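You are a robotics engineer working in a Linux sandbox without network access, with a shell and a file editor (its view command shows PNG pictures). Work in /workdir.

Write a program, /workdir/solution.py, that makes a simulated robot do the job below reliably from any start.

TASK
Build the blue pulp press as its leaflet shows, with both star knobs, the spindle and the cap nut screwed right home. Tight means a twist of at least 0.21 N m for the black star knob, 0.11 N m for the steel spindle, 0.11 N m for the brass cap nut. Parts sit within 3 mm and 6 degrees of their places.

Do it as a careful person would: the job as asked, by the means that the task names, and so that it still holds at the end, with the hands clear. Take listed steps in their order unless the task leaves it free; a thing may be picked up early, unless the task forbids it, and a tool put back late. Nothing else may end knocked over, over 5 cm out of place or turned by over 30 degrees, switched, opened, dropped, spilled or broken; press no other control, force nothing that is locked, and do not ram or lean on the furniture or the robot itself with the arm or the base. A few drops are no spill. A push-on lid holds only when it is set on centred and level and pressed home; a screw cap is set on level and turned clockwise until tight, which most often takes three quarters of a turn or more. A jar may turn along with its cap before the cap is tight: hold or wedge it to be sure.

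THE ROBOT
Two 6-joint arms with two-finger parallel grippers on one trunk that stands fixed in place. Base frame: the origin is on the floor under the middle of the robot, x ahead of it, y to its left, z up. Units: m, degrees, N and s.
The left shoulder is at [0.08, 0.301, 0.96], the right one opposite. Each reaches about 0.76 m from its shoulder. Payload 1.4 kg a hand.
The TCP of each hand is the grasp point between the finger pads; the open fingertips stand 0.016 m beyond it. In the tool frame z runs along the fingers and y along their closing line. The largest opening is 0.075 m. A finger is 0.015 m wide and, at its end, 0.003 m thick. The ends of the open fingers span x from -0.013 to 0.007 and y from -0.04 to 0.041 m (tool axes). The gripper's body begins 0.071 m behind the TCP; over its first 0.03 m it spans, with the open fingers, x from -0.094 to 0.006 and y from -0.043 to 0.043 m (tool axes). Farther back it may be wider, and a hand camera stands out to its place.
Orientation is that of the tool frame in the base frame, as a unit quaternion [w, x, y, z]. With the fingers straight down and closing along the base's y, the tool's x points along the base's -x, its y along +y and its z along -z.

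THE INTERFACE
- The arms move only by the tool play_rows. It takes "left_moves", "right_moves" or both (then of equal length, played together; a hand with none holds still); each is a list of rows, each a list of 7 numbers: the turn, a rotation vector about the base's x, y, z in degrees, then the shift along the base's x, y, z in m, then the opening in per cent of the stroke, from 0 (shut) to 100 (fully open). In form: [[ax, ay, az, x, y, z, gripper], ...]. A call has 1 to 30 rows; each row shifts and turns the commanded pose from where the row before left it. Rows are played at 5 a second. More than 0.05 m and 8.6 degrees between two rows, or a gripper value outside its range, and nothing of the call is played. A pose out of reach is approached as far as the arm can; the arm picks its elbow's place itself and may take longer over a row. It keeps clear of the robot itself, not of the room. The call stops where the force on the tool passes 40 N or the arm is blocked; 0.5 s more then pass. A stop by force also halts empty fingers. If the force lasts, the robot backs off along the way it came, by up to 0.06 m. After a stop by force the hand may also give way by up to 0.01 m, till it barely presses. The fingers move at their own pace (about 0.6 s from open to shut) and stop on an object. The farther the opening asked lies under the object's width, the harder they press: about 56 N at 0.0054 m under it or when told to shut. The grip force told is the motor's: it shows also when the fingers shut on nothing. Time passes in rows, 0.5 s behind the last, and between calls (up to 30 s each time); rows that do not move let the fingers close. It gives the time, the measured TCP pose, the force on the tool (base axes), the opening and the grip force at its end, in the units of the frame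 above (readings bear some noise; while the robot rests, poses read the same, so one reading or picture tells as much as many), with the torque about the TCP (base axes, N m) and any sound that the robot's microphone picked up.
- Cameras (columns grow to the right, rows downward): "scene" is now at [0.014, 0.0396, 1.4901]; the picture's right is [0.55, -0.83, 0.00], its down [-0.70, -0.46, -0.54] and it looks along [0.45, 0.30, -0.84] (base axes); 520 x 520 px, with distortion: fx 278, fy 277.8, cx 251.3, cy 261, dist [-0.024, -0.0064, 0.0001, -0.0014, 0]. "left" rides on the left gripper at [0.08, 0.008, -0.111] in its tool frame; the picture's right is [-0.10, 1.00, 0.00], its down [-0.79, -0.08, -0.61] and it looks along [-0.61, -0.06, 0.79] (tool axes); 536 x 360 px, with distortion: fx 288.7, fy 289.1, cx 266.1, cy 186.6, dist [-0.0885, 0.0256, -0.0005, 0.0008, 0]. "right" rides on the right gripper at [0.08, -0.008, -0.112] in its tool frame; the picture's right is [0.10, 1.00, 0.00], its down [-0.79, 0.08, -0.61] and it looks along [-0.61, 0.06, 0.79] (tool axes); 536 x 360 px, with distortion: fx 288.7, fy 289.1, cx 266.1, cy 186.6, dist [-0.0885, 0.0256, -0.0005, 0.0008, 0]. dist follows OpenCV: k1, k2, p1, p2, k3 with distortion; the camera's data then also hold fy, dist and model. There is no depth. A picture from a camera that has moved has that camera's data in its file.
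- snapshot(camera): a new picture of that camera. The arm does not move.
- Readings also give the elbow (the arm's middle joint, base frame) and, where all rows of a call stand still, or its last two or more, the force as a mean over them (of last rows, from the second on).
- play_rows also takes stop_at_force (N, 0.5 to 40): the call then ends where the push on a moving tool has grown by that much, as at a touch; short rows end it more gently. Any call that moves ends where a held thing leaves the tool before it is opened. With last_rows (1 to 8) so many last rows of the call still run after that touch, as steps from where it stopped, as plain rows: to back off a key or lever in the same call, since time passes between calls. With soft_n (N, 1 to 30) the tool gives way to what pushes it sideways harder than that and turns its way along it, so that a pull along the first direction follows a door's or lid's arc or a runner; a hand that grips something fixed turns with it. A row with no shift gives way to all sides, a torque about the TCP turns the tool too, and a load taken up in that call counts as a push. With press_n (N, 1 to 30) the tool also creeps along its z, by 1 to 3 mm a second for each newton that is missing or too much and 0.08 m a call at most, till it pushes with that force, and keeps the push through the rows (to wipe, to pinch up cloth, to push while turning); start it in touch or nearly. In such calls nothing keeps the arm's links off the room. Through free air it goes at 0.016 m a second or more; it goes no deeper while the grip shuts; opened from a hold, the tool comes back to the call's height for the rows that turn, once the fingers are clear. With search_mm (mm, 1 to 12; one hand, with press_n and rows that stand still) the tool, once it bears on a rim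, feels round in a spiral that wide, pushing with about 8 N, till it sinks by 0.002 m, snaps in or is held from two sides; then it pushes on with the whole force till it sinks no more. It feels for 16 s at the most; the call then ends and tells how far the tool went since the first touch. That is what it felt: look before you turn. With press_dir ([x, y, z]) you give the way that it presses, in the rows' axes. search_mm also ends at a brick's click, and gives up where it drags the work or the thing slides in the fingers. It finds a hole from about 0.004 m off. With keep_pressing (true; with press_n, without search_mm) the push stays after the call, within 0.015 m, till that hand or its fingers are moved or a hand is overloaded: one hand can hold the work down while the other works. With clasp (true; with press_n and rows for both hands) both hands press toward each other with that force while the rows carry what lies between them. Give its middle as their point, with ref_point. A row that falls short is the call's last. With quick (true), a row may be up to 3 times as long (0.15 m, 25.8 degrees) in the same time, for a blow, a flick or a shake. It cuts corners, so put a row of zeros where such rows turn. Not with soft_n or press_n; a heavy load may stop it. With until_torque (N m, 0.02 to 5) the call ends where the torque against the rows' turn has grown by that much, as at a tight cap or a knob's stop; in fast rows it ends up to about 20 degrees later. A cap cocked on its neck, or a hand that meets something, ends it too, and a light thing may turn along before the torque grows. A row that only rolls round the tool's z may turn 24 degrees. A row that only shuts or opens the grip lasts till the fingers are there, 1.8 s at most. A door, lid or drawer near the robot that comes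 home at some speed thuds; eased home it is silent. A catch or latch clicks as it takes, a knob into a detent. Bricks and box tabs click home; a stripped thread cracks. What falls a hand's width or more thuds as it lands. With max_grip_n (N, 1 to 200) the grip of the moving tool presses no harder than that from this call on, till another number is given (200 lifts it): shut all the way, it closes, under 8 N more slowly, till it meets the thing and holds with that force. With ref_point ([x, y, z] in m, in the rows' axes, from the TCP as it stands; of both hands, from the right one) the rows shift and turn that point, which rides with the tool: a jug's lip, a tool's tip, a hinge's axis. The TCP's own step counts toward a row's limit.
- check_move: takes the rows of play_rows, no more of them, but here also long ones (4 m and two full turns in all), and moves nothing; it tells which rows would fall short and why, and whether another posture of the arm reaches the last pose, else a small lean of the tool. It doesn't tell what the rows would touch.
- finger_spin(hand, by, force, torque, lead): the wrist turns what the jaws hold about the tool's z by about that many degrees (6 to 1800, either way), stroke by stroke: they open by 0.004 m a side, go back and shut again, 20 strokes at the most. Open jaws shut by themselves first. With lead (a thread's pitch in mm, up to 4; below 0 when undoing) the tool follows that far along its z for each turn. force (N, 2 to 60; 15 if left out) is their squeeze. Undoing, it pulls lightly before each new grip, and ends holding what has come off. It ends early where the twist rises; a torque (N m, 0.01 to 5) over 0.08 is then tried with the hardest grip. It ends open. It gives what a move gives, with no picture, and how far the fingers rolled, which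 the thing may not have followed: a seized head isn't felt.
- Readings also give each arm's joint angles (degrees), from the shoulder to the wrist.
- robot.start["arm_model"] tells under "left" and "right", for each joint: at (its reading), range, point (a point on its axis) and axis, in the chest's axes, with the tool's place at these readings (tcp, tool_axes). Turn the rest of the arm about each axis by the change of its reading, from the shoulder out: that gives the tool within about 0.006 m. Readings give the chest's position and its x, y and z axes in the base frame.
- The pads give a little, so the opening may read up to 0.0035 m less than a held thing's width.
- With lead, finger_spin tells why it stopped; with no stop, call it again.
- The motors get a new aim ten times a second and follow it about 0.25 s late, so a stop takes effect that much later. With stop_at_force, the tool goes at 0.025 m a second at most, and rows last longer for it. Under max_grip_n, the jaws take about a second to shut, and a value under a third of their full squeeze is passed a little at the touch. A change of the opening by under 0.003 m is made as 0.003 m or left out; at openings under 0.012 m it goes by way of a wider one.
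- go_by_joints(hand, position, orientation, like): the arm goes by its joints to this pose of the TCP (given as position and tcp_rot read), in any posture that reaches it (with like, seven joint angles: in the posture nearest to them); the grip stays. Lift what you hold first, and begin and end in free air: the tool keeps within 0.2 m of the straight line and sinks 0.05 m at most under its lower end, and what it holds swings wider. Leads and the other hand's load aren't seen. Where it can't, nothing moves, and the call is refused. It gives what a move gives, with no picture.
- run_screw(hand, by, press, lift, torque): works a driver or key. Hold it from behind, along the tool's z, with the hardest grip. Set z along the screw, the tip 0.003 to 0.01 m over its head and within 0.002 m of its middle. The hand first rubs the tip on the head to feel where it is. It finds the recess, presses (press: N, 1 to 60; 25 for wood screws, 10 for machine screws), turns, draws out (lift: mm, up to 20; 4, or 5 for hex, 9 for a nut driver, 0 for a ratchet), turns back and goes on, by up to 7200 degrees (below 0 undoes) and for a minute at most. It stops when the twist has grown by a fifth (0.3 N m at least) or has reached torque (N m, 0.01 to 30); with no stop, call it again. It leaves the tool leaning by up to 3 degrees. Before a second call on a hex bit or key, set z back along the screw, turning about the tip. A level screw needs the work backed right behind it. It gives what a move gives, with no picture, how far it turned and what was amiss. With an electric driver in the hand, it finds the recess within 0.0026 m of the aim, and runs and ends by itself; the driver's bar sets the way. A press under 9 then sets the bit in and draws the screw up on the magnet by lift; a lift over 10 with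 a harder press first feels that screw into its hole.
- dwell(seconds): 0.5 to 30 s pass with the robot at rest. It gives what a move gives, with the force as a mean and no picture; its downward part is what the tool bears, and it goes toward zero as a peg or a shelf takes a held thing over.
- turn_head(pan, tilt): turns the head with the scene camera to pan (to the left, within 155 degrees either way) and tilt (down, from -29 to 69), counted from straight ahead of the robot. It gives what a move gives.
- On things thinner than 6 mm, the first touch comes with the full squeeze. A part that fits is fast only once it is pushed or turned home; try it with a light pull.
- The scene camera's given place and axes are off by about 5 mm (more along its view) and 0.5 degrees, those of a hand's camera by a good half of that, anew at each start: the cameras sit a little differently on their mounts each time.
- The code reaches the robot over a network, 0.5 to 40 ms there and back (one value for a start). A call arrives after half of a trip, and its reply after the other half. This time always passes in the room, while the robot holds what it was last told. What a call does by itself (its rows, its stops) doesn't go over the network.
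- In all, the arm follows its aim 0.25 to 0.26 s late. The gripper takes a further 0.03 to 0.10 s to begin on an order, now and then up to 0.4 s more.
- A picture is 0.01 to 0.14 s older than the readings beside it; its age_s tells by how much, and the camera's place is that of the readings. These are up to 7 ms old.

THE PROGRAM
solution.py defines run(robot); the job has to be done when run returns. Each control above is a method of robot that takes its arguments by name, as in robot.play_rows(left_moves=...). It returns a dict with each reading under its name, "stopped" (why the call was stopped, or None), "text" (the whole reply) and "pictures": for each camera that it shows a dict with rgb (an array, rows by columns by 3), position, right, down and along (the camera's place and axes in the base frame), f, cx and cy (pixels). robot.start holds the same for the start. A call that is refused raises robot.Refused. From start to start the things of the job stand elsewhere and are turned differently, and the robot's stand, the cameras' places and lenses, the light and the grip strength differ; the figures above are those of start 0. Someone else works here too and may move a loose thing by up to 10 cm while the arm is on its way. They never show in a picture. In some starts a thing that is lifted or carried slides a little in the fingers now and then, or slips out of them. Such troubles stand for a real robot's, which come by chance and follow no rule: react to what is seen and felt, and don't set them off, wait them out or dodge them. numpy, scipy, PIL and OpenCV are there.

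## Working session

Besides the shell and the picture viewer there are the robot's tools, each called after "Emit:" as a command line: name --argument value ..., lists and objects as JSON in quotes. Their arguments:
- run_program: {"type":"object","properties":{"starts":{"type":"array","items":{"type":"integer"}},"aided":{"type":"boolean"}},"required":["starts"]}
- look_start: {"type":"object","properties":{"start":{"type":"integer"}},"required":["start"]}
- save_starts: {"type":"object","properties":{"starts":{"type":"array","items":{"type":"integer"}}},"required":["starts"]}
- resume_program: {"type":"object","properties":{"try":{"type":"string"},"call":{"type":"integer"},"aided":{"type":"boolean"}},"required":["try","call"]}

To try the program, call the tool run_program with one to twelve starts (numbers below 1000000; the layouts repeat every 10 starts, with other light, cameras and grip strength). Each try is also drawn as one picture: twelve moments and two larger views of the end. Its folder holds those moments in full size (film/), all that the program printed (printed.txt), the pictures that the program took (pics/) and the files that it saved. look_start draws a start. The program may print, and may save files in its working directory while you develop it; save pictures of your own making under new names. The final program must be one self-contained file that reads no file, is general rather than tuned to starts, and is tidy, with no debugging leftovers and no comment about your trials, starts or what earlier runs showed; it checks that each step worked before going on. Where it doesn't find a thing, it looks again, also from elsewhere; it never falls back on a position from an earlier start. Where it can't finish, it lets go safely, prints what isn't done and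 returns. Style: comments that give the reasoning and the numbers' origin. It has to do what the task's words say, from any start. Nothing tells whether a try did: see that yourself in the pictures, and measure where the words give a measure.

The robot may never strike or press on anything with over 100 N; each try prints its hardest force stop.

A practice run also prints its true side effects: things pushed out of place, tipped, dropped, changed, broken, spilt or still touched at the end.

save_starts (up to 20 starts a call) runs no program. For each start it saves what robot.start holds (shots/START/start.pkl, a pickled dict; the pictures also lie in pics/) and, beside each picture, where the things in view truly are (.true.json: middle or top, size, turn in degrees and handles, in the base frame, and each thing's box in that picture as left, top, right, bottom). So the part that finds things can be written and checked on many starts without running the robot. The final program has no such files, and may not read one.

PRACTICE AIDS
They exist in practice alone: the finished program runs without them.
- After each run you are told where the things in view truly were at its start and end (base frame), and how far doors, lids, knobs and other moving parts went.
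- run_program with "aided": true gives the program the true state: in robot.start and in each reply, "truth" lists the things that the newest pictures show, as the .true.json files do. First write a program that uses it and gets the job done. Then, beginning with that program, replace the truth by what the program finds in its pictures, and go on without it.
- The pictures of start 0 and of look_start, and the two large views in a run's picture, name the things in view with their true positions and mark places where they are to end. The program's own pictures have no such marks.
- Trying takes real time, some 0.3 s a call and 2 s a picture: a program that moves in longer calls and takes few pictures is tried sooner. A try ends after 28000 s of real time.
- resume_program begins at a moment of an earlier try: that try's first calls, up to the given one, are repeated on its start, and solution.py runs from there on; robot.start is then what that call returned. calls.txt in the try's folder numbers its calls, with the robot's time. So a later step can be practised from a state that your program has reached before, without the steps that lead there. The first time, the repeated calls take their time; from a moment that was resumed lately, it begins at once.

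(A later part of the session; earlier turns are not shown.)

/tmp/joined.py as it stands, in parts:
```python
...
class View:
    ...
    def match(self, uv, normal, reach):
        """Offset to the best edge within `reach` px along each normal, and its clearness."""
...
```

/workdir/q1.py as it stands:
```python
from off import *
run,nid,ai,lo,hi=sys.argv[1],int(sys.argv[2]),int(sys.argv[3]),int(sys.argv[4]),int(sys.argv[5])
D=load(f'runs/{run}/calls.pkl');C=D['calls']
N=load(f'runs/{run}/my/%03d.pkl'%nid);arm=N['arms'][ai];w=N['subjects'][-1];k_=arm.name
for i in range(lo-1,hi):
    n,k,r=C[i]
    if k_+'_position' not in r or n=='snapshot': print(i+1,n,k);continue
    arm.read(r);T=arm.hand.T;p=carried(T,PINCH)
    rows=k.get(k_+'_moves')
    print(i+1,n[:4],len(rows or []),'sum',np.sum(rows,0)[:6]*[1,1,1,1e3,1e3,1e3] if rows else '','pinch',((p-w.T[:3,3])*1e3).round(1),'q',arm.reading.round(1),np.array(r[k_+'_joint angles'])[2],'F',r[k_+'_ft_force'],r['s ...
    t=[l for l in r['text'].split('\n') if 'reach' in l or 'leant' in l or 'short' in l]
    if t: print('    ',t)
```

```bash
cd /workdir; grep -n "mishap\|checkpoint\|plan \|staging\|again\|lying\|spindle #\|glints\|  !" runs/024_start50/dev.txt | cut -c1-180 | head -90; grep -n "^\[10[0-3][0-9]\]\|trim" runs/024_start59/dev.txt | awk -F: '$1>500 && $1<516' | cut -c1-220
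```

```text
15:[41] glints 2.30 23.50 -0.30 16.90 3.00 23.30 11.70 -2.80 4.20
16:[48] spindle #1 32.67
17:== checkpoint survey 48 t 152.7 wall 456 cpu 84 MB 426
19:[48] plan cup 0.90 0 -25 60.00 292.50 True
81:[169] mishap the cup won't go in
83:[174] staging -1 0.49 0.91
84:[174] plan cup 0.78 0 -25 60.00 60.00 False
86:[184] plan cup 0.86 0 -10 60.00 300.00 True
88:[186] mishap the cup is not where it was
90:[189] again #27 True
92:[189] plan cup 0.81 0 15 127.50 82.50 True
110:== checkpoint cup 225 t 431.6 wall 841 cpu 113 MB 455
111:[225] plan dish 0.84 0 -15 112.50 112.50 True
132:== checkpoint dish 269 t 501.6 wall 924 cpu 121 MB 455
133:[269] plan disc 0.54 0 10 337.50 90.00 True
154:== checkpoint disc 312 t 575.1 wall 1012 cpu 129 MB 455
155:[312] plan basket 1.00 0 25 15.00 0.0000 True
176:== checkpoint basket 358 t 650.1 wall 1114 cpu 138 MB 455
177:[358] plan ram 1.00 0 25 30.00 22.50 True
198:== checkpoint ram 411 t 735.4 wall 1219 cpu 147 MB 473
199:[411] plan pillar 1.00 0 25 7.50 45.00 True
220:== checkpoint pillar 458 t 812.5 wall 1331 cpu 155 MB 473
221:[458] plan pillar 1.00 0 25 15.00 30.00 True
227:   ! play_rows stopped in row 6 (left hand): the held thing left the tool; the commanded pose is now the measured one [] None [([0.0, -0.03, 0.01], [0.8, -0.6, -2.4])]
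228:[473] mishap the left arm stopped in row 6 (left hand): the held thing left the tool; the commanded pose is now the measured one
230:[478] again #77 True
232:[478] plan pillar 0.93 0 25 0.0000 30.00 True
250:== checkpoint pillar 514 t 909.2 wall 1454 cpu 162 MB 473
251:[514] plan yoke 1.00 0 25 187.50 7.50 True
269:== checkpoint yoke 553 t 978.4 wall 1540 cpu 170 MB 473
270:[553] plan knob 0.98 0 20 0.0000 15.00 True
401:== checkpoint knob 784 t 1436.2 wall 2677 cpu 189 MB 473
402:[784] plan knob 0.98 0 30 0.0000 7.50 True
500:== checkpoint knob 966 t 1800.5 wall 3628 cpu 208 MB 473
501:[966] plan spindle 0.62 0 -45 180.00 127.50 True
502:[970] lying #129 3.69 [ 0.   0.   0.  -0.1  1.   0. ]
503:[970] mishap the spindle is not where it was
504:[973] glints 16.60 16.40 16.80 16.90 16.70 5.80 2.00 7.60 16.70 9.50 4.00
505:[980] spindle #130 37.03
506:[980] again #131 True
508:[980] plan spindle 0.55 0 -50 180.00 120.00 True
509:[983] lying #132 5.00 [ 0.   0.  -3.   0.9  0.9  0. ]
511:[985] lying #133 0.68 [  0.    0.  -15.    6.2  -1.5   0. ]
512:[985] mishap the spindle is not where it was
513:[990] glints 15.40 15.40 8.30 15.50 15.30 4.70 15.50 7.60 3.10 5.60 4.90
514:[998] spindle #134 37.30
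515:[998] again #135 True
517:[998] plan spindle 0.56 0 -45 180.00 127.50 True
518:[1004] lying #136 4.32 [ 0.   0.   2.  -1.6  1.8  0. ]
520:[1006] lying #137 0.70 [-0.   0.  -2.   1.4 -8.   0. ]
521:[1006] mishap the spindle is not where it was
522:[1009] glints 10.80 11.00 11.10 3.90 0.0000 10.90 10.60 -1.10 10.80 7.30 0.40
523:[1016] spindle #138 39.10
524:[1016] again #139 True
526:[1016] staging 0.42 0.40 0.75
527:[1016] plan spindle 0.42 0 -55 180.00 112.50 True
528:[1021] lying #140 8.23 [-0.   0.  -2.   2.1  1.7  0. ]
530:[1023] lying #141 3.65 [-0.   0.  -2.   0.7  0.9  0. ]
531:[1023] mishap the spindle is not where it was
532:[1027] glints 14.80 6.60 14.70 -0.0000 7.70 14.60 14.70 -0.10 -0.70 1.30
533:[1033] spindle #142 39.38
534:[1033] again #143 True
536:[1033] plan spindle 0.51 0 -45 180.00 127.50 True
537:[1036] lying #144 4.75 [ 0.   0.   0.  -0.1  1.   0. ]
539:[1038] lying #145 0.53 [ -0.    0.  -10.    7.5  -7.4   0. ]
540:[1038] mishap the spindle is not where it was
541:[1042] glints 9.10 6.20 9.10 9.00 -1.90 -0.50 6.10 -1.80 2.30 9.00 0.50
542:[1048] spindle #146 39.92
543:[1048] again #147 True
545:[1048] staging 0.43 0.37 0.69
546:[1048] plan spindle 0.43 0 -45 180.00 127.50 True
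547:[1052] lying #148 4.61 [ 0.   0.   2.  -1.6  1.8  0. ]
549:[1054] lying #149 2.18 [-0.   0.  -2.   1.4 -1.8  0. ]
550:[1054] mishap the spindle is not where it was
551:[1058] glints 11.40 11.40 4.40 3.20 0.40 0.80 11.40 0.20 10.90 11.50 1.10
552:[1067] spindle #150 37.93
553:[1067] again #151 True
555:[1067] staging 0.41 0.41 0.70
556:[1067] plan spindle 0.65 0 -60 180.00 180.00 False
557:[1070] lying #152 9.25 [-0.   0.  -2.   2.6  1.   0. ]
559:[1072] lying #153 4.77 [-0.   0.  -2.  -0.1  0.4  0. ]
566:[1093] plan spindle 0.52 0 60 0.0000 210.00 True
567:[1096] lying #155 19.48 [-0.9 -1.5 -1.  -5.   5.3  0. ]
569:[1098] lying #156 19.88 [ 0.   0.   2.  -0.9  0.9  0. ]
663:== checkpoint spindle 1267 t 2596.8 wall 4962 cpu 407 MB 473
664:[1267] plan wheel 1.00 0 25 0.0000 15.00 True
685:== checkpoint wheel 1323 t 2681.3 wall 5086 cpu 416 MB 473
686:[1323] plan nut 0.86 0 30 45.00 75.00 True
692:[1343] mishap the fingers missed the nut
694:[1348] again #183 True
501:[1009] plan spindle 0.76 0 65 30.00 30.00 True
502:[1011] lying #128 13.05 [-26.7  15.7  -1.   -1.4  -0.2   0. ]
504:[1013] lying #129 16.98 [-0.   0.  -0.  -1.1  0.9  0. ]
506:   trim [[-1.0,-2.3,2.2 3.9,4.6,3.6 2.9,3.6,2.3 1.1,1.2,-0.1]] rot [-0.7 -0.1 -0.7]
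507:   trim [[0.8,-0.3,-7.6 0.8,-0.0,-7.2 0.6,-0.3,-7.0 0.2,-0.8,-6.6 -0.2,-1.0,-6.0 -0.9,0.1,-5.8 -0.4,-0.9,-5.8]] rot [ 3.6  1.6 -2.5]
508:[1025] mishap the fingers don't get round the spindle
509:[1029] glints 12.40 -1.50 12.50 12.00 -5.10 -1.70 0.0000 -2.50 0.20 4.30 0.0000
510:[1035] spindle #130 41.77
511:[1035] again #131 True
513:[1035] plan spindle 0.66 0 70 0.0000 75.00 True
514:[1038] lying #132 13.62 [-0.   0.   2.   0.4  0.9  0. ]
```

```bash
cd /workdir; sed -n 19,50p runs/024_start50/dev.txt | cut -c1-200; sed -n 686,696p runs/024_start50/dev.txt | cut -c1-220; python3 - <<'E'
import cv2,numpy as np
fs=['132_0','133_0','153_0','141_0']
im=[cv2.resize(cv2.imread('/workdir/runs/024_start50/my/%s.jpg'%f),None,fx=.75,fy=.75) for f in fs]
cv2.imwrite('/workdir/pics/a.png',np.vstack([np.hstack(im[:2]),np.hstack(im[2:])]))
E
```

```text
[48] plan cup 0.90 0 -25 60.00 292.50 True
[53] eye #2 0.86
[55] eye #3 0.82
   trim [[0.6,0.9,-0.4]] rot [ 0.2  0.3 -0.2]
   trim [[1.0,-0.0,-1.5 0.1,-1.2,-1.2 -0.2,-0.6,-0.5]] rot [ 0.  -0.1  0.2]
[61] grip [-0.   0.1 -0.2  0.1  0.5  0.8] 0.0451
[63] hold #4 0.81 0.77 0.68 [0.  0.8 0.  0.2 0.3 0.4] inhand [-0.2  0.3  9.1] -24.30
[68] hold #5 0.88 0.86 0.77 [-0.   4.   0.   2.9  0.1 -0.5] inhand [1.1 0.5 7.9] -20.30
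[73] sight #6 0.81 0.82 inhand [1.1 0.5 7.8] -20.10
   trim [[-0.7,1.4,0.9 -0.6,0.2,0.9]] rot [ 0.   0.2 -0.5]
[78] sight #7 0.79 0.79 inhand [1.4 0.5 7.6] -19.60
[78] miss [-0.3  0.5 -0.6 -1.4  0.1  0.3]
   trim [[-1.4,0.1,0.3 -0.7,-0.2,0.1]] rot [-0.1  0.8 -1.8]
[82] sight #8 0.78 0.82 inhand [1.3 0.5 7.7] -19.50
[82] miss [-0.1  0.9 -1.8 -0.7 -0.1  0.4]
[83] depth 0.0034 [ -1.2  -0.3 125.5  -0.3  -1.6  -1.9]
   trim [[1.2,-0.6,0.6 -0.0,-0.2,-0.9]] rot [ 0.1 -0.   0.6]
[89] sight #9 0.77 0.77 inhand [1.2 0.5 7.7] -19.60
[89] miss [ 0.2 -0.1  0.6 -0.1  0.1 -1.2]
[90] depth 0.0028 [  0.2  -0.3 127.9   0.2  -0.8  -2.5]
[92] hold #10 0.86 0.83 0.74 [-0.  -0.1 -0.   0.1  0.  -0.4] inhand [1.4 0.5 7.3] -19.70
   trim [[-1.3,0.8,-0.5 -1.3,0.5,-0.5 -0.5,0.2,-0.2]] rot [ 0.2  0.4 -0.9]
[98] sight #11 0.79 0.76 inhand [1.3 0.5 7.5] -19.80
[98] miss [ 0.4  0.3 -0.7 -0.8  0.1 -1. ]
[99] depth 0.0020 [  0.5  -0.  126.6  -0.1  -2.3  -3.3]
[103] sight #12 0.82 0.84 inhand [1.4 0.5 7.1] -19.80
   trim [[0.0,0.0,-0.1]] rot [ 0.1  0.1 -0.1]
[107] sight #13 0.83 0.79 inhand [1.3 0.5 7.4] -19.80
[107] miss [ 0.5 -0.1 -0.1  0.1  0.6  0.3]
[108] depth 0.0017 [  0.2   0.1 127.3  -0.3  -0.2  -3.6]
[110] hold #14 0.82 0.78 0.70 [-0.   0.2 -0.   0.4  0.1 -0.6] inhand [1.6 0.5 6.8] -19.50
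   trim [[-2.3,0.2,-0.8 -1.6,-0.1,-0.4 -0.5,0.3,0.4]] rot [ 0.1  0.8 -1.7]
[1323] plan nut 0.86 0 30 45.00 75.00 True
[1328] eye #181 0.66
[1330] eye #182 0.72
   trim [[-4.4,5.4,-7.3 -4.6,5.4,-7.6 -4.2,-0.3,-6.7 -0.1,-0.2,0.9]] rot [0.2 0.5 0.3]
   trim [[-3.0,2.4,-6.0 -3.5,2.4,-6.0 -2.5,2.3,-5.5 3.6,1.1,3.1 -11.0,-0.4,-14.8 -3.6,-0.3,-9.3 -1.1,-0.2,-3.3]] rot [ 0.1 -0.4 -0.2]
[1343] grip [-0.1  0.1  0.2  7.8  0.3 13.7] 0.0000
[1343] mishap the fingers missed the nut
[1348] spot nut 0.80 0.31 0.40 0.36
[1348] again #183 True
   truth [([0.643, 0.305, 0.75], 17.0, 0)] believed [0.647, 0.31, 0.749]
[1348] plan nut 0.80 0 35 0.0000 75.00 True
```

View /workdir/pics/a.png

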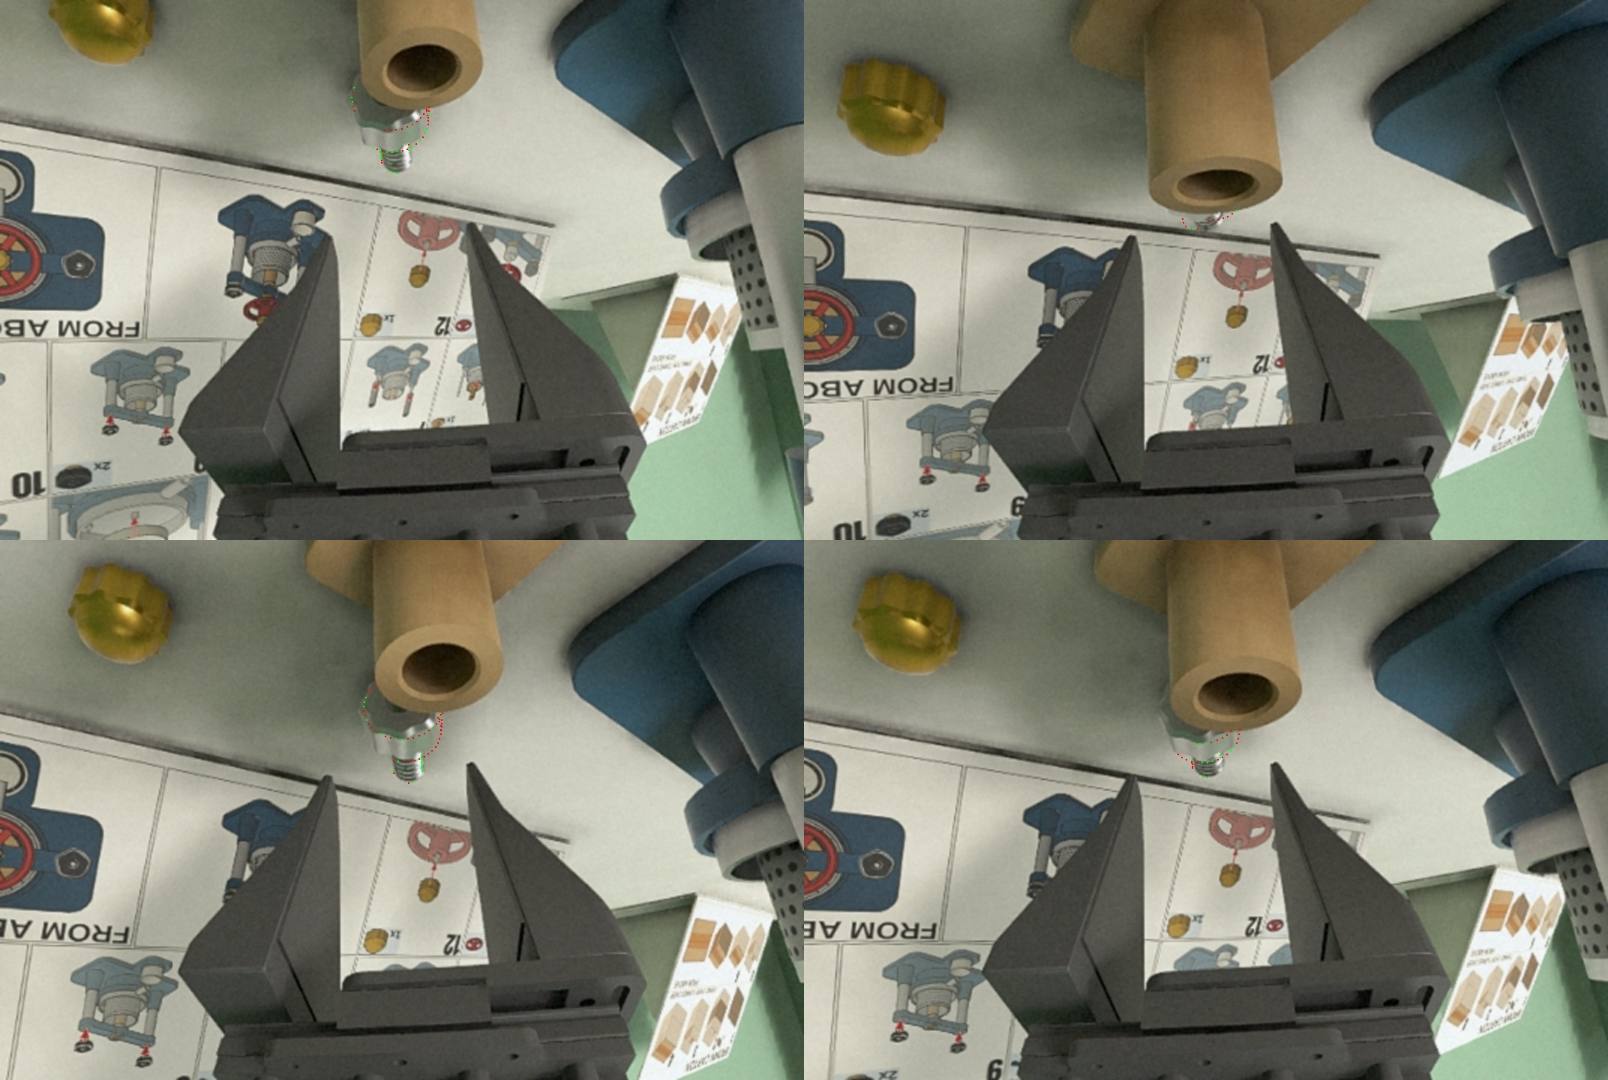

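```bash
cd /workdir; cat > q4.py <<'E'
import re,glob,sys,collections
D=collections.defaultdict(list);S=collections.defaultdict(list)
for f in sorted(glob.glob('runs/%s_start*/dev.txt'%sys.argv[1])):
    cur=None
    for l in open(f):
        m=re.match(r'\[\d+\] plan (\w+)',l)
        if m: cur=m[1];D[cur].append([f[14:16]])
        m=re.match(r'\[\d+\] depth (\S+)',l)
        if m: D[cur][-1].append(round(float(m[1])*1e3,1))
        m=re.match(r'\[\d+\] seat \[(.*)\]',l)
        if m: D[cur][-1].append('s%.1f'%-float(m[1].split()[-1]))
for k,v in D.items(): print(k,' | '.join(' '.join(map(str,x)) for x in v if len(x)>1))
E
python3 q4.py 024; python3 q1.py 024_start50 9 0 82 108
```

```text
cup 50 3.4 2.8 2.0 1.7 0.9 -0.1 -1.5 -1.6 -1.1 | 50 4.9 s0.4 | 51 4.5 s2.1 | 52 1.9 5.2 s-0.3 | 53 5.4 s-0.1 | 54 4.1 s0.0 | 55 4.6 s0.2 | 56 5.5 s-0.2 | 57 5.8 s-0.6 | 58 4.6 s0.6 | 59 4.9 s0.2
dish 50 3.7 s-0.1 | 51 3.5 s0.0 | 52 4.6 s0.5 | 53 3.3 6.7 s-0.1 | 54 3.0 3.8 s0.8 | 55 0.6 1.4 0.5 1.2 0.9 0.6 1.8 2.2 0.4 | 55 2.1 2.9 5.5 s0.7 | 56 7.7 s-0.2 | 57 3.3 3.8 s-0.4 | 58 7.8 s-0.5 | 59 2.9 3.4 2.1 2.8 0.2 1.6 1.8 3.8 s3.1
disc 50 6.7 s0.1 | 51 6.8 s-0.2 | 52 3.5 4.0 s-0.3 | 53 6.7 s-0.1 | 54 7.3 s-0.5 | 55 7.4 s-0.7 | 56 5.9 s-0.4 | 57 7.8 s-0.1 | 58 5.1 s5.3 | 59 5.3 s0.8
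basket 50 7.9 s-0.9 | 51 8.5 s-0.4 | 52 7.3 s0.2 | 53 6.8 s-0.1 | 54 7.0 s-0.4 | 55 3.8 s2.6 | 56 6.9 s-0.7 | 57 4.6 s-0.6 | 58 5.2 s2.4 | 59 5.8 s-0.2
ram 50 5.7 s0.9 | 51 8.1 s1.4 | 52 11.6 s-1.0 | 53 4.9 s0.3 | 54 2.7 5.0 s1.5 | 55 5.9 s1.8 | 56 8.7 s0.6 | 57 10.4 s-0.1 | 58 4.7 s0.5 | 59 4.8 s0.6
pillar 50 6.1 s0.2 | 50 6.5 s-0.6 | 51 6.3 s0.3 | 51 7.2 s0.3 | 52 0.2 -0.1 -0.1 6.5 s-0.1 | 52 5.9 s-1.0 | 53 0.9 2.0 0.4 -4.8 -4.6 5.3 s2.2 | 53 6.8 s0.4 | 54 5.8 s0.9 | 54 5.3 s0.8 | 55 3.7 s0.9 | 55 7.4 s-0.3 | 56 8.2 s0.3 | 56 4.0 s1.4 | 57 8.5 s1.2 | 57 5.3 s1.3 | 58 7.2 s-0.6 | 58 6.7 s1.1 | 59 7.6 s1.1 | 59 9.2 s1.2
yoke 50 6.2 s-0.7 | 51 8.8 s-0.8 | 52 9.7 s0.5 | 53 4.3 s0.8 | 54 8.4 s1.6 | 55 11.4 s0.1 | 56 -4.2 -0.9 6.1 s5.8 | 57 6.6 s0.4 | 58 6.3 s8.3 | 59 9.9 s-0.3
knob 50 7.3 s7.1 | 50 6.3 s7.3 | 51 6.0 s6.9 | 52 6.2 s8.0 | 53 8.1 s7.7 | 53 1.5 2.0 1.5 7.7 s7.2 | 54 4.4 s6.4 | 54 1.0 6.1 s8.0 | 55 5.6 s7.0 | 55 7.3 s7.1 | 56 5.7 s6.2 | 56 5.0 s7.3 | 57 8.5 s6.4 | 57 1.0 4.7 s7.5 | 58 9.2 s7.0 | 59 6.1 s7.8 | 59 7.6 s8.0
spindle 50 9.5 s11.4 | 53 3.6 s11.0 | 54 7.2 s11.0 | 55 6.9 s11.7 | 56 7.4 s11.1 | 57 11.8 s11.9 | 59 2.8 7.2 s11.6
wheel 50 8.1 s0.8 | 53 9.2 s13.9 | 54 10.8 s2.1 | 54 9.6 s0.8 | 55 2.8 5.5 s2.7 | 56 3.6 s11.5 | 57 6.4 s0.9
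nut 50 3.5 s6.5 | 53 -1.8 2.4 -0.5 3.8 s5.3 | 54 0.4 5.0 s5.1 | 55 2.9 s5.2 | 56 4.0 s5.7 | 57 3.5 s6.4
82 snapshot {'camera': 'right'}
83 play 13 sum [  0.87   3.29   0.   -10.2    2.8  -15.17] pinch [-1.1 -1.1 23.3] q [ 14.8  21.6 137.4  18.6 109.  -95.4] 0.0 F [-2.9, 1.8, 4.9] 
84 play 9 sum [-0.84 -5.65 -0.06 17.17 -3.1  23.92] pinch [-2.  -0.8 23.2] q [ 14.8  19.2 137.3  18.7 108.9 -95.4] 0.0 F [1.5, -0.8, -3.0] 
85 play 9 sum [ -0.31   6.55  -2.17 -20.22   4.23 -18.11] pinch [-1.1 -0.7 23.3] q [ 14.2  19.4 137.8  19.5 107.8 -97.9] 0.0 F [0.0, -0.4, 0.4] 
86 play 3 sum [ 0.08 -3.76 -0.86 15.52 -2.94 14.07] pinch [-1.2 -0.6 23.3] q [ 14.2  18.9 137.8  19.5 107.8 -98.5] 0.0 F [1.4, -1.4, -2.7] 
87 play 1 sum [ 0.05  0.39  0.74 -2.47  0.76 -2.84] pinch [-1.2 -0.6 23.3] q [ 14.2  19.  137.8  19.6 107.8 -98.3] 0.0 F [0.8, -2.3, -1.1] 
88 snapshot {'camera': 'left'}
89 snapshot {'camera': 'right'}
90 play 14 sum [  0.92   3.64   0.16 -11.41   2.77 -16.95] pinch [-0.8 -0.9 23.3] q [ 14.2  20.9 137.9  18.7 108.2 -98.4] 0.0 F [-1.6, 0.7, 3.8] 
91 play 9 sum [-1.03 -5.81 -0.07 18.04 -3.25 23.84] pinch [-1.6 -0.7 23.3] q [ 14.3  18.8 137.8  18.8 108.3 -98.3] 0.0 F [2.1, 0.5, -2.4] 
92 snapshot {'camera': 'left'}
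93 play 7 sum [  0.71   2.97   1.96  -7.25   5.25 -11.87] pinch [-1.3 -0.8 23.3] q [ 14.1  19.7 137.3  19.3 108.3 -97.7] 0.0 F [-3.3, 0.1, 0.6] 
94 play 3 sum [-0.08 -0.39  0.46 -1.84  0.43 -1.16] pinch [-1.3 -0.8 23.3] q [ 14.   19.8 137.3  19.4 108.3 -97.5] 0.0 F [-0.5, -1.1, 0.6] 
95 play 3 sum [-0.06 -0.09  0.27 -0.51 -2.07 -0.51] pinch [-1.4 -0.7 23.3] q [ 14.1  19.7 137.4  19.2 108.3 -96.8] 0.0 F [-1.5, 0.5, 2.0] 
96 play 1 sum [-0.21 -0.91 -1.14  4.25 -1.65  5.28] pinch [-1.4 -0.7 23.3] q [ 14.1  19.7 137.4  19.3 108.2 -96.9] 0.0 F [0.4, 0.3, -0.4] 
97 snapshot {'camera': 'left'}
98 snapshot {'camera': 'right'}
99 play 14 sum [  0.93   3.69  -0.16 -11.15   2.66 -16.59] pinch [-0.8 -0.9 23.3] q [ 14.2  21.5 137.2  19.2 108.4 -96.9] 0.0 F [-2.6, 0.5, 6.9] 
100 play 8 sum [-1.15 -5.18 -0.   16.18 -4.13 23.61] pinch [-1.6 -0.7 23.3] q [ 14.2  19.4 137.2  19.2 108.5 -97. ] 0.0 F [1.2, -0.7, -3.0] 
101 play 0 sum  pinch [-1.6 -0.7 23.3] q [ 14.3  19.4 137.1  19.3 108.5 -96.9] 0.0 F [1.3, -0.8, -2.3] 
102 snapshot {'camera': 'left'}
103 snapshot {'camera': 'right'}
104 play 7 sum [ -0.13   4.56  -2.4  -16.29  -4.37 -17.84] pinch [-1.2 -0.8 23.3] q [ 14.8  19.7 137.7  19.2 108.1 -97.3] 0.0 F [-0.2, 0.8, 1.6] 
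105 play 1 sum [ 0.35 -2.54  1.34  9.52  2.27  9.51] pinch [-1.2 -0.7 23.3] q [ 14.7  19.6 137.7  19.3 108.  -97.3] 0.0 F [1.9, 0.9, -1.4] 
106 snapshot {'camera': 'left'}
107 snapshot {'camera': 'right'}
108 play 13 sum [  0.78   3.31   0.08 -10.23   2.97 -15.08] pinch [-0.9 -0.9 23.3] q [ 14.5  21.1 137.6  18.9 108.5 -97.4] 0.0 F [-1.6, -0.6, 4.6] 
```

```bash
cd /workdir; awk '/plan dish/{f=1} /checkpoint dish/{f=0} f' runs/024_start59/dev.txt | grep -v trim | cut -c1-150 | head -50;  awk '/plan dish/{f=1} /checkpoint dish/{f=0} f' runs/024_start55/dev.txt | grep "plan\|depth\|hold\|seat\|set" | cut -c1-150 | head -50
```

```text
[137] plan dish 0.92 0 0 82.50 82.50 True
[141] eye #19 0.44
[143] eye #20 0.76
[148] grip [-0.3  0.3 -0.1 -0.7 -0.6  0.6] 0.0048
[150] hold #21 0.83 0.83 0.74 [-0.  -0.3 -4.2 -0.   0.2 -0. ] inhand [-0.8  0.2  8.6] -0.60
[154] hold #22 0.92 0.90 0.81 [-0.   0.1 -0.3  0.1  0.  -0.2] inhand [-0.7  0.2  8.4] -0.50
[157] sight #23 0.74 0.86 inhand [-0.7  0.2  8.4] -0.40
[161] sight #24 0.74 0.85 inhand [-0.6  0.2  8.3] -0.40
[161] miss [ 0.1 -0.1  0.1  0.5 -0.1  1.1]
[162] depth 0.0029 [ 0.2 -0.4  0.   1.7 -0.3 -5.6]
[171] sight #25 0.72 0.85 inhand [-0.7  0.3  8.3] -0.10
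[171] miss [ 0.3 -0.3 -0.3  0.2  0.2  1.5]
[172] depth 0.0034 [ 0.3 -0.6 -0.3  0.9  0.3 -5.1]
[174] hold #26 0.88 0.85 0.76 [-0.3  0.1  0.  -0.   0.   0.1] inhand [-0.7  0.2  8.4] 0.10
[181] sight #27 0.72 0.87 inhand [-0.7  0.3  8.4] 0.10
[181] miss [ 0.3 -0.4 -0.1 -0.5  0.7 -0.9]
[182] depth 0.0021 [ 0.3 -0.8 -0.1  3.   2.  -6.4]
[186] sight #28 0.71 0.88 inhand [-0.8  0.2  8.4] 0.70
[192] sight #29 0.73 0.87 inhand [-0.8  0.2  8.4] 0.70
[192] miss [ 0.6 -0.7 -0.4  0.8 -0.1 -1.7]
[193] depth 0.0028 [ 0.6 -1.3 -0.4  2.3 -0.2 -5.7]
[195] hold #30 0.90 0.88 0.79 [-0.7  1.2  0.1  0.2  0.1  0. ] inhand [-1.   0.2  8.4] 1.90
[201] sight #31 0.70 0.87 inhand [-0.9  0.1  8.3] 1.90
[201] miss [ 0.7 -1.9 -0.6 -0.6  0.1 -0.5]
[202] depth 0.0002 [ 0.7 -2.  -0.6 -1.8 -0.5 -8.3]
[210] sight #32 0.71 0.84 inhand [-0.8  0.2  8.3] 1.10
[210] miss [-0.6  0.7 -0.1 -0.6  0.3 -0.2]
[211] depth 0.0016 [-0.6  0.5 -0.1 -1.5  1.4 -6.9]
[213] hold #33 0.88 0.85 0.76 [-0.  -0.3 -0.1 -0.2 -0.   0.2] inhand [-0.9  0.1  8.5] 0.80
[220] sight #34 0.71 0.84 inhand [-0.8  0.2  8.3] 1.00
[220] miss [-0.6  0.6  0.   0.2 -0.4 -0.2]
[221] depth 0.0018 [-0.6  0.3  0.   0.4  1.5 -6.7]
[230] sight #35 0.72 0.84 inhand [-0.9  0.2  8.3] 1.70
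[230] miss [ 0.5 -0.3 -0.1  0.1 -0.7 -0.3]
[231] depth 0.0038 [ 0.6 -0.9 -0.1 -1.2 -2.1 -4.7]
[235] seat [ 0.2 -0.1  0.2 -0.5 -0.7 -3.1]
[240] sight #36 0.76 0.83
[240] set dish [ 0.17  0.18 -0.06] 0.14 -0.88 0.83
   truth [([0.471, 0.301, 0.803], -46.0, 0)]
[82] plan dish 0.68 1 45 52.50 52.50 True
[90] plan dish 0.96 0 15 300.00 300.00 False
[100] hold #13 0.81 0.78 0.69 [ 0.6 -0.3  1.8 -0.1  0.1 -0.5] inhand [0.2 0.2 8.7] 14.70
[107] plan dish 0.80 0 30 52.50 52.50 True
[123] hold #16 0.60 0.59 0.50 [ 0.4  0.5  1.2  2.   0.3 -4.4] inhand [3.5 0.2 5.5] 30.90
[127] hold #17 0.61 0.58 0.49 [ 1.1  0.3  1.8  0.4  0.  -0.4] inhand [3.9 0.3 5.1] 31.10
[141] depth 0.0006 [ 0.2 -0.3 -1.   0.   0.2 -7.9]
[151] depth 0.0014 [ 0.1 -0.5 -1.2  0.9  0.3 -7.1]
[153] hold #21 0.58 0.58 0.49 [0.  0.4 0.4 0.  0.1 0.3] inhand [3.7 0.1 5.1] 31.30
[161] depth 0.0005 [-0.1 -0.4 -0.2 -1.4  0.6 -8. ]
[173] depth 0.0012 [-0.7 -0.3  0.5 -0.5  1.  -7.3]
[175] hold #25 0.58 0.55 0.46 [-0.3  0.6 -0.5  0.1 -0.  -0. ] inhand [3.8 0.2 5.2] 32.70
[183] depth 0.0009 [-1.2 -0.6  0.4  2.4 -1.3 -7.6]
[192] depth 0.0006 [-1.3 -0.9  0.4 -1.1 -3.3 -7.9]
[194] hold #28 0.59 0.56 0.47 [-0.7 -0.1 -0.9 -0.1  0.   0. ] inhand [3.7 0.2 5.2] 32.90
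[201] depth 0.0018 [-0.6 -0.5 -0.2  2.3  2.2 -6.7]
[210] depth 0.0022 [ 0.1  0.  -0.1 -1.7  0.9 -6.3]
[212] hold #31 0.60 0.56 0.47 [-0.   0.1 -0.2  0.  -0.   0. ] inhand [3.6 0.2 5.3] 33.00
[217] depth 0.0004 [ 0.2  0.   0.   2.9 -2.9 -8.1]
[222] hold #33 0.59 0.59 0.50 [-4.3  1.1 -6.   0.1  0.   0. ] inhand [3.5 0.2 5.5] 33.90
[222] plan dish 0.80 0 30 52.50 52.50 False
[231] plan dish 0.63 0 25 60.00 60.00 True
[245] hold #36 0.64 0.68 0.59 [-2.9 -0.  -6.2  0.   0.3  0.3] inhand [0.  0.3 9.1] 25.10
[249] hold #37 0.72 0.68 0.59 [-0.3  0.  -0.8  0.3 -0.  -0.3] inhand [0.3 0.3 8.8] 25.10
[259] depth 0.0021 [-0.2  0.2  0.2  0.8 -0.8 -6.4]
[279] depth 0.0029 [-0.5 -0.5 -0.5  1.3 -1.  -5.6]
[281] hold #42 0.69 0.66 0.57 [-0.   1.2  0.   0.2  0.  -0. ] inhand [0.2 0.2 8.8] 26.50
[288] depth 0.0055 [-0.6 -0.5  0.3  0.6  0.  -3. ]
[290] seat [-0.6 -0.5  0.3  1.1  0.2 -0.7]
[295] set dish [-0.79 -0.17 -0.02] 0.14 -0.52 0.73
```

```bash
cd /workdir; grep -h "set dish" runs/02[2-4]_start*/dev.txt | cut -c1-100; for s in 50 51 52 53 54 56 57 58; do awk '/plan dish/{f=1} /checkpoint dish/{f=0} f' runs/024_start$s/dev.txt | grep "plan\|depth\|seat" | cut -c1-150; done; python3 - <<'E'
import cv2,numpy as np
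fs=['025_0','025_1','036_0','036_1']
im=[cv2.resize(cv2.imread('/workdir/runs/024_start59/my/%s.jpg'%f),None,fx=.85,fy=.85) for f in fs]
cv2.imwrite('/workdir/pics/a.png',np.vstack([np.hstack(im[:2]),np.hstack(im[2:])]))
E
```

```text
[88] set dish [-0.44 -0.71  0.17] 0.47 -0.0739 0.84
[269] set dish [-0.63 -0.66  0.24] 0.73 0.18 0.78
[143] set dish [-0.64 -0.23 -0.11] 0.13 0.22 0.74
[217] set dish [-0.77  0.25 -0.18] 0.15 0.95 0.71
[133] set dish [-0.55  0.63  0.23] 0.45 0.53 0.73
[144] set dish [-0.27  0.12 -0.05] 0.0040 -0.0527 0.74
[295] set dish [-0.79 -0.17 -0.02] 0.14 -0.52 0.73
[122] set dish [-0.76  0.02  0.05] 0.20 2.55 0.83
[143] set dish [-0.57  0.31 -0.14] 0.24 -1.40 0.79
[173] set dish [ 0.81  0.11 -0.02] 0.12 -0.0476 0.80
[240] set dish [ 0.17  0.18 -0.06] 0.14 -0.88 0.83
[225] plan dish 0.84 0 -15 112.50 112.50 True
[261] depth 0.0037 [ 0.3 -0.7  0.2  0.6  1.  -4.8]
[264] seat [ 0.1 -0.5  0.2  0.8  0.8  0.1]
[105] plan dish 0.90 1 20 82.50 82.50 True
[134] depth 0.0035 [ 0.2 -0.3 -0.1  1.1 -0.3 -5. ]
[138] seat [ 0.3 -0.3 -0.4  1.3  0.  -0. ]
[173] plan dish 0.64 0 35 75.00 75.00 True
[180] plan dish 0.71 0 45 82.50 82.50 True
[208] depth 0.0046 [-0.6 -1.7 -0.2  1.1 -1.5 -3.9]
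[212] seat [-0.3 -1.9 -0.6  0.5 -0.3 -0.5]
[88] plan dish 0.85 0 30 60.00 60.00 True
[117] depth 0.0033 [ 0.  -1.4  0.5  1.2 -0.3 -5.2]
[126] depth 0.0067 [-0.1 -0.5 -0.1  0.5 -0.5 -1.8]
[128] seat [-0.2 -0.6 -0.1  0.5 -0.5  0.1]
[89] plan dish 0.88 0 25 52.50 52.50 True
[124] depth 0.0030 [-0.3 -0.2  0.4  1.5 -0.2 -5.5]
[136] depth 0.0038 [-0.3 -0.2  0.3  0.4 -0.6 -4.7]
[139] seat [ 0.  -0.1 -0.1  0.3 -0.3 -0.8]
[88] plan dish 0.82 0 0 127.50 127.50 True
[115] depth 0.0077 [-0.2 -0.8  0.2  0.6 -0.  -0.8]
[117] seat [-0.2 -1.   0.2  1.1 -0.1  0.2]
[95] plan dish 0.88 0 20 90.00 90.00 True
[128] depth 0.0033 [-0.3 -0.1 -0.4  1.3 -0.7 -5.2]
[133] depth 0.0038 [-0.3 -0.3 -0.4  0.5 -0.3 -4.7]
[138] seat [-0.4 -0.2  1.5  0.6 -0.5  0.4]
[115] plan dish 0.73 1 25 45.00 45.00 True
[165] depth 0.0078 [-0.3 -0.4 -0.2  0.3  0.9 -0.7]
[168] seat [-0.3 -0.5  0.   0.7  0.4  0.5]
```

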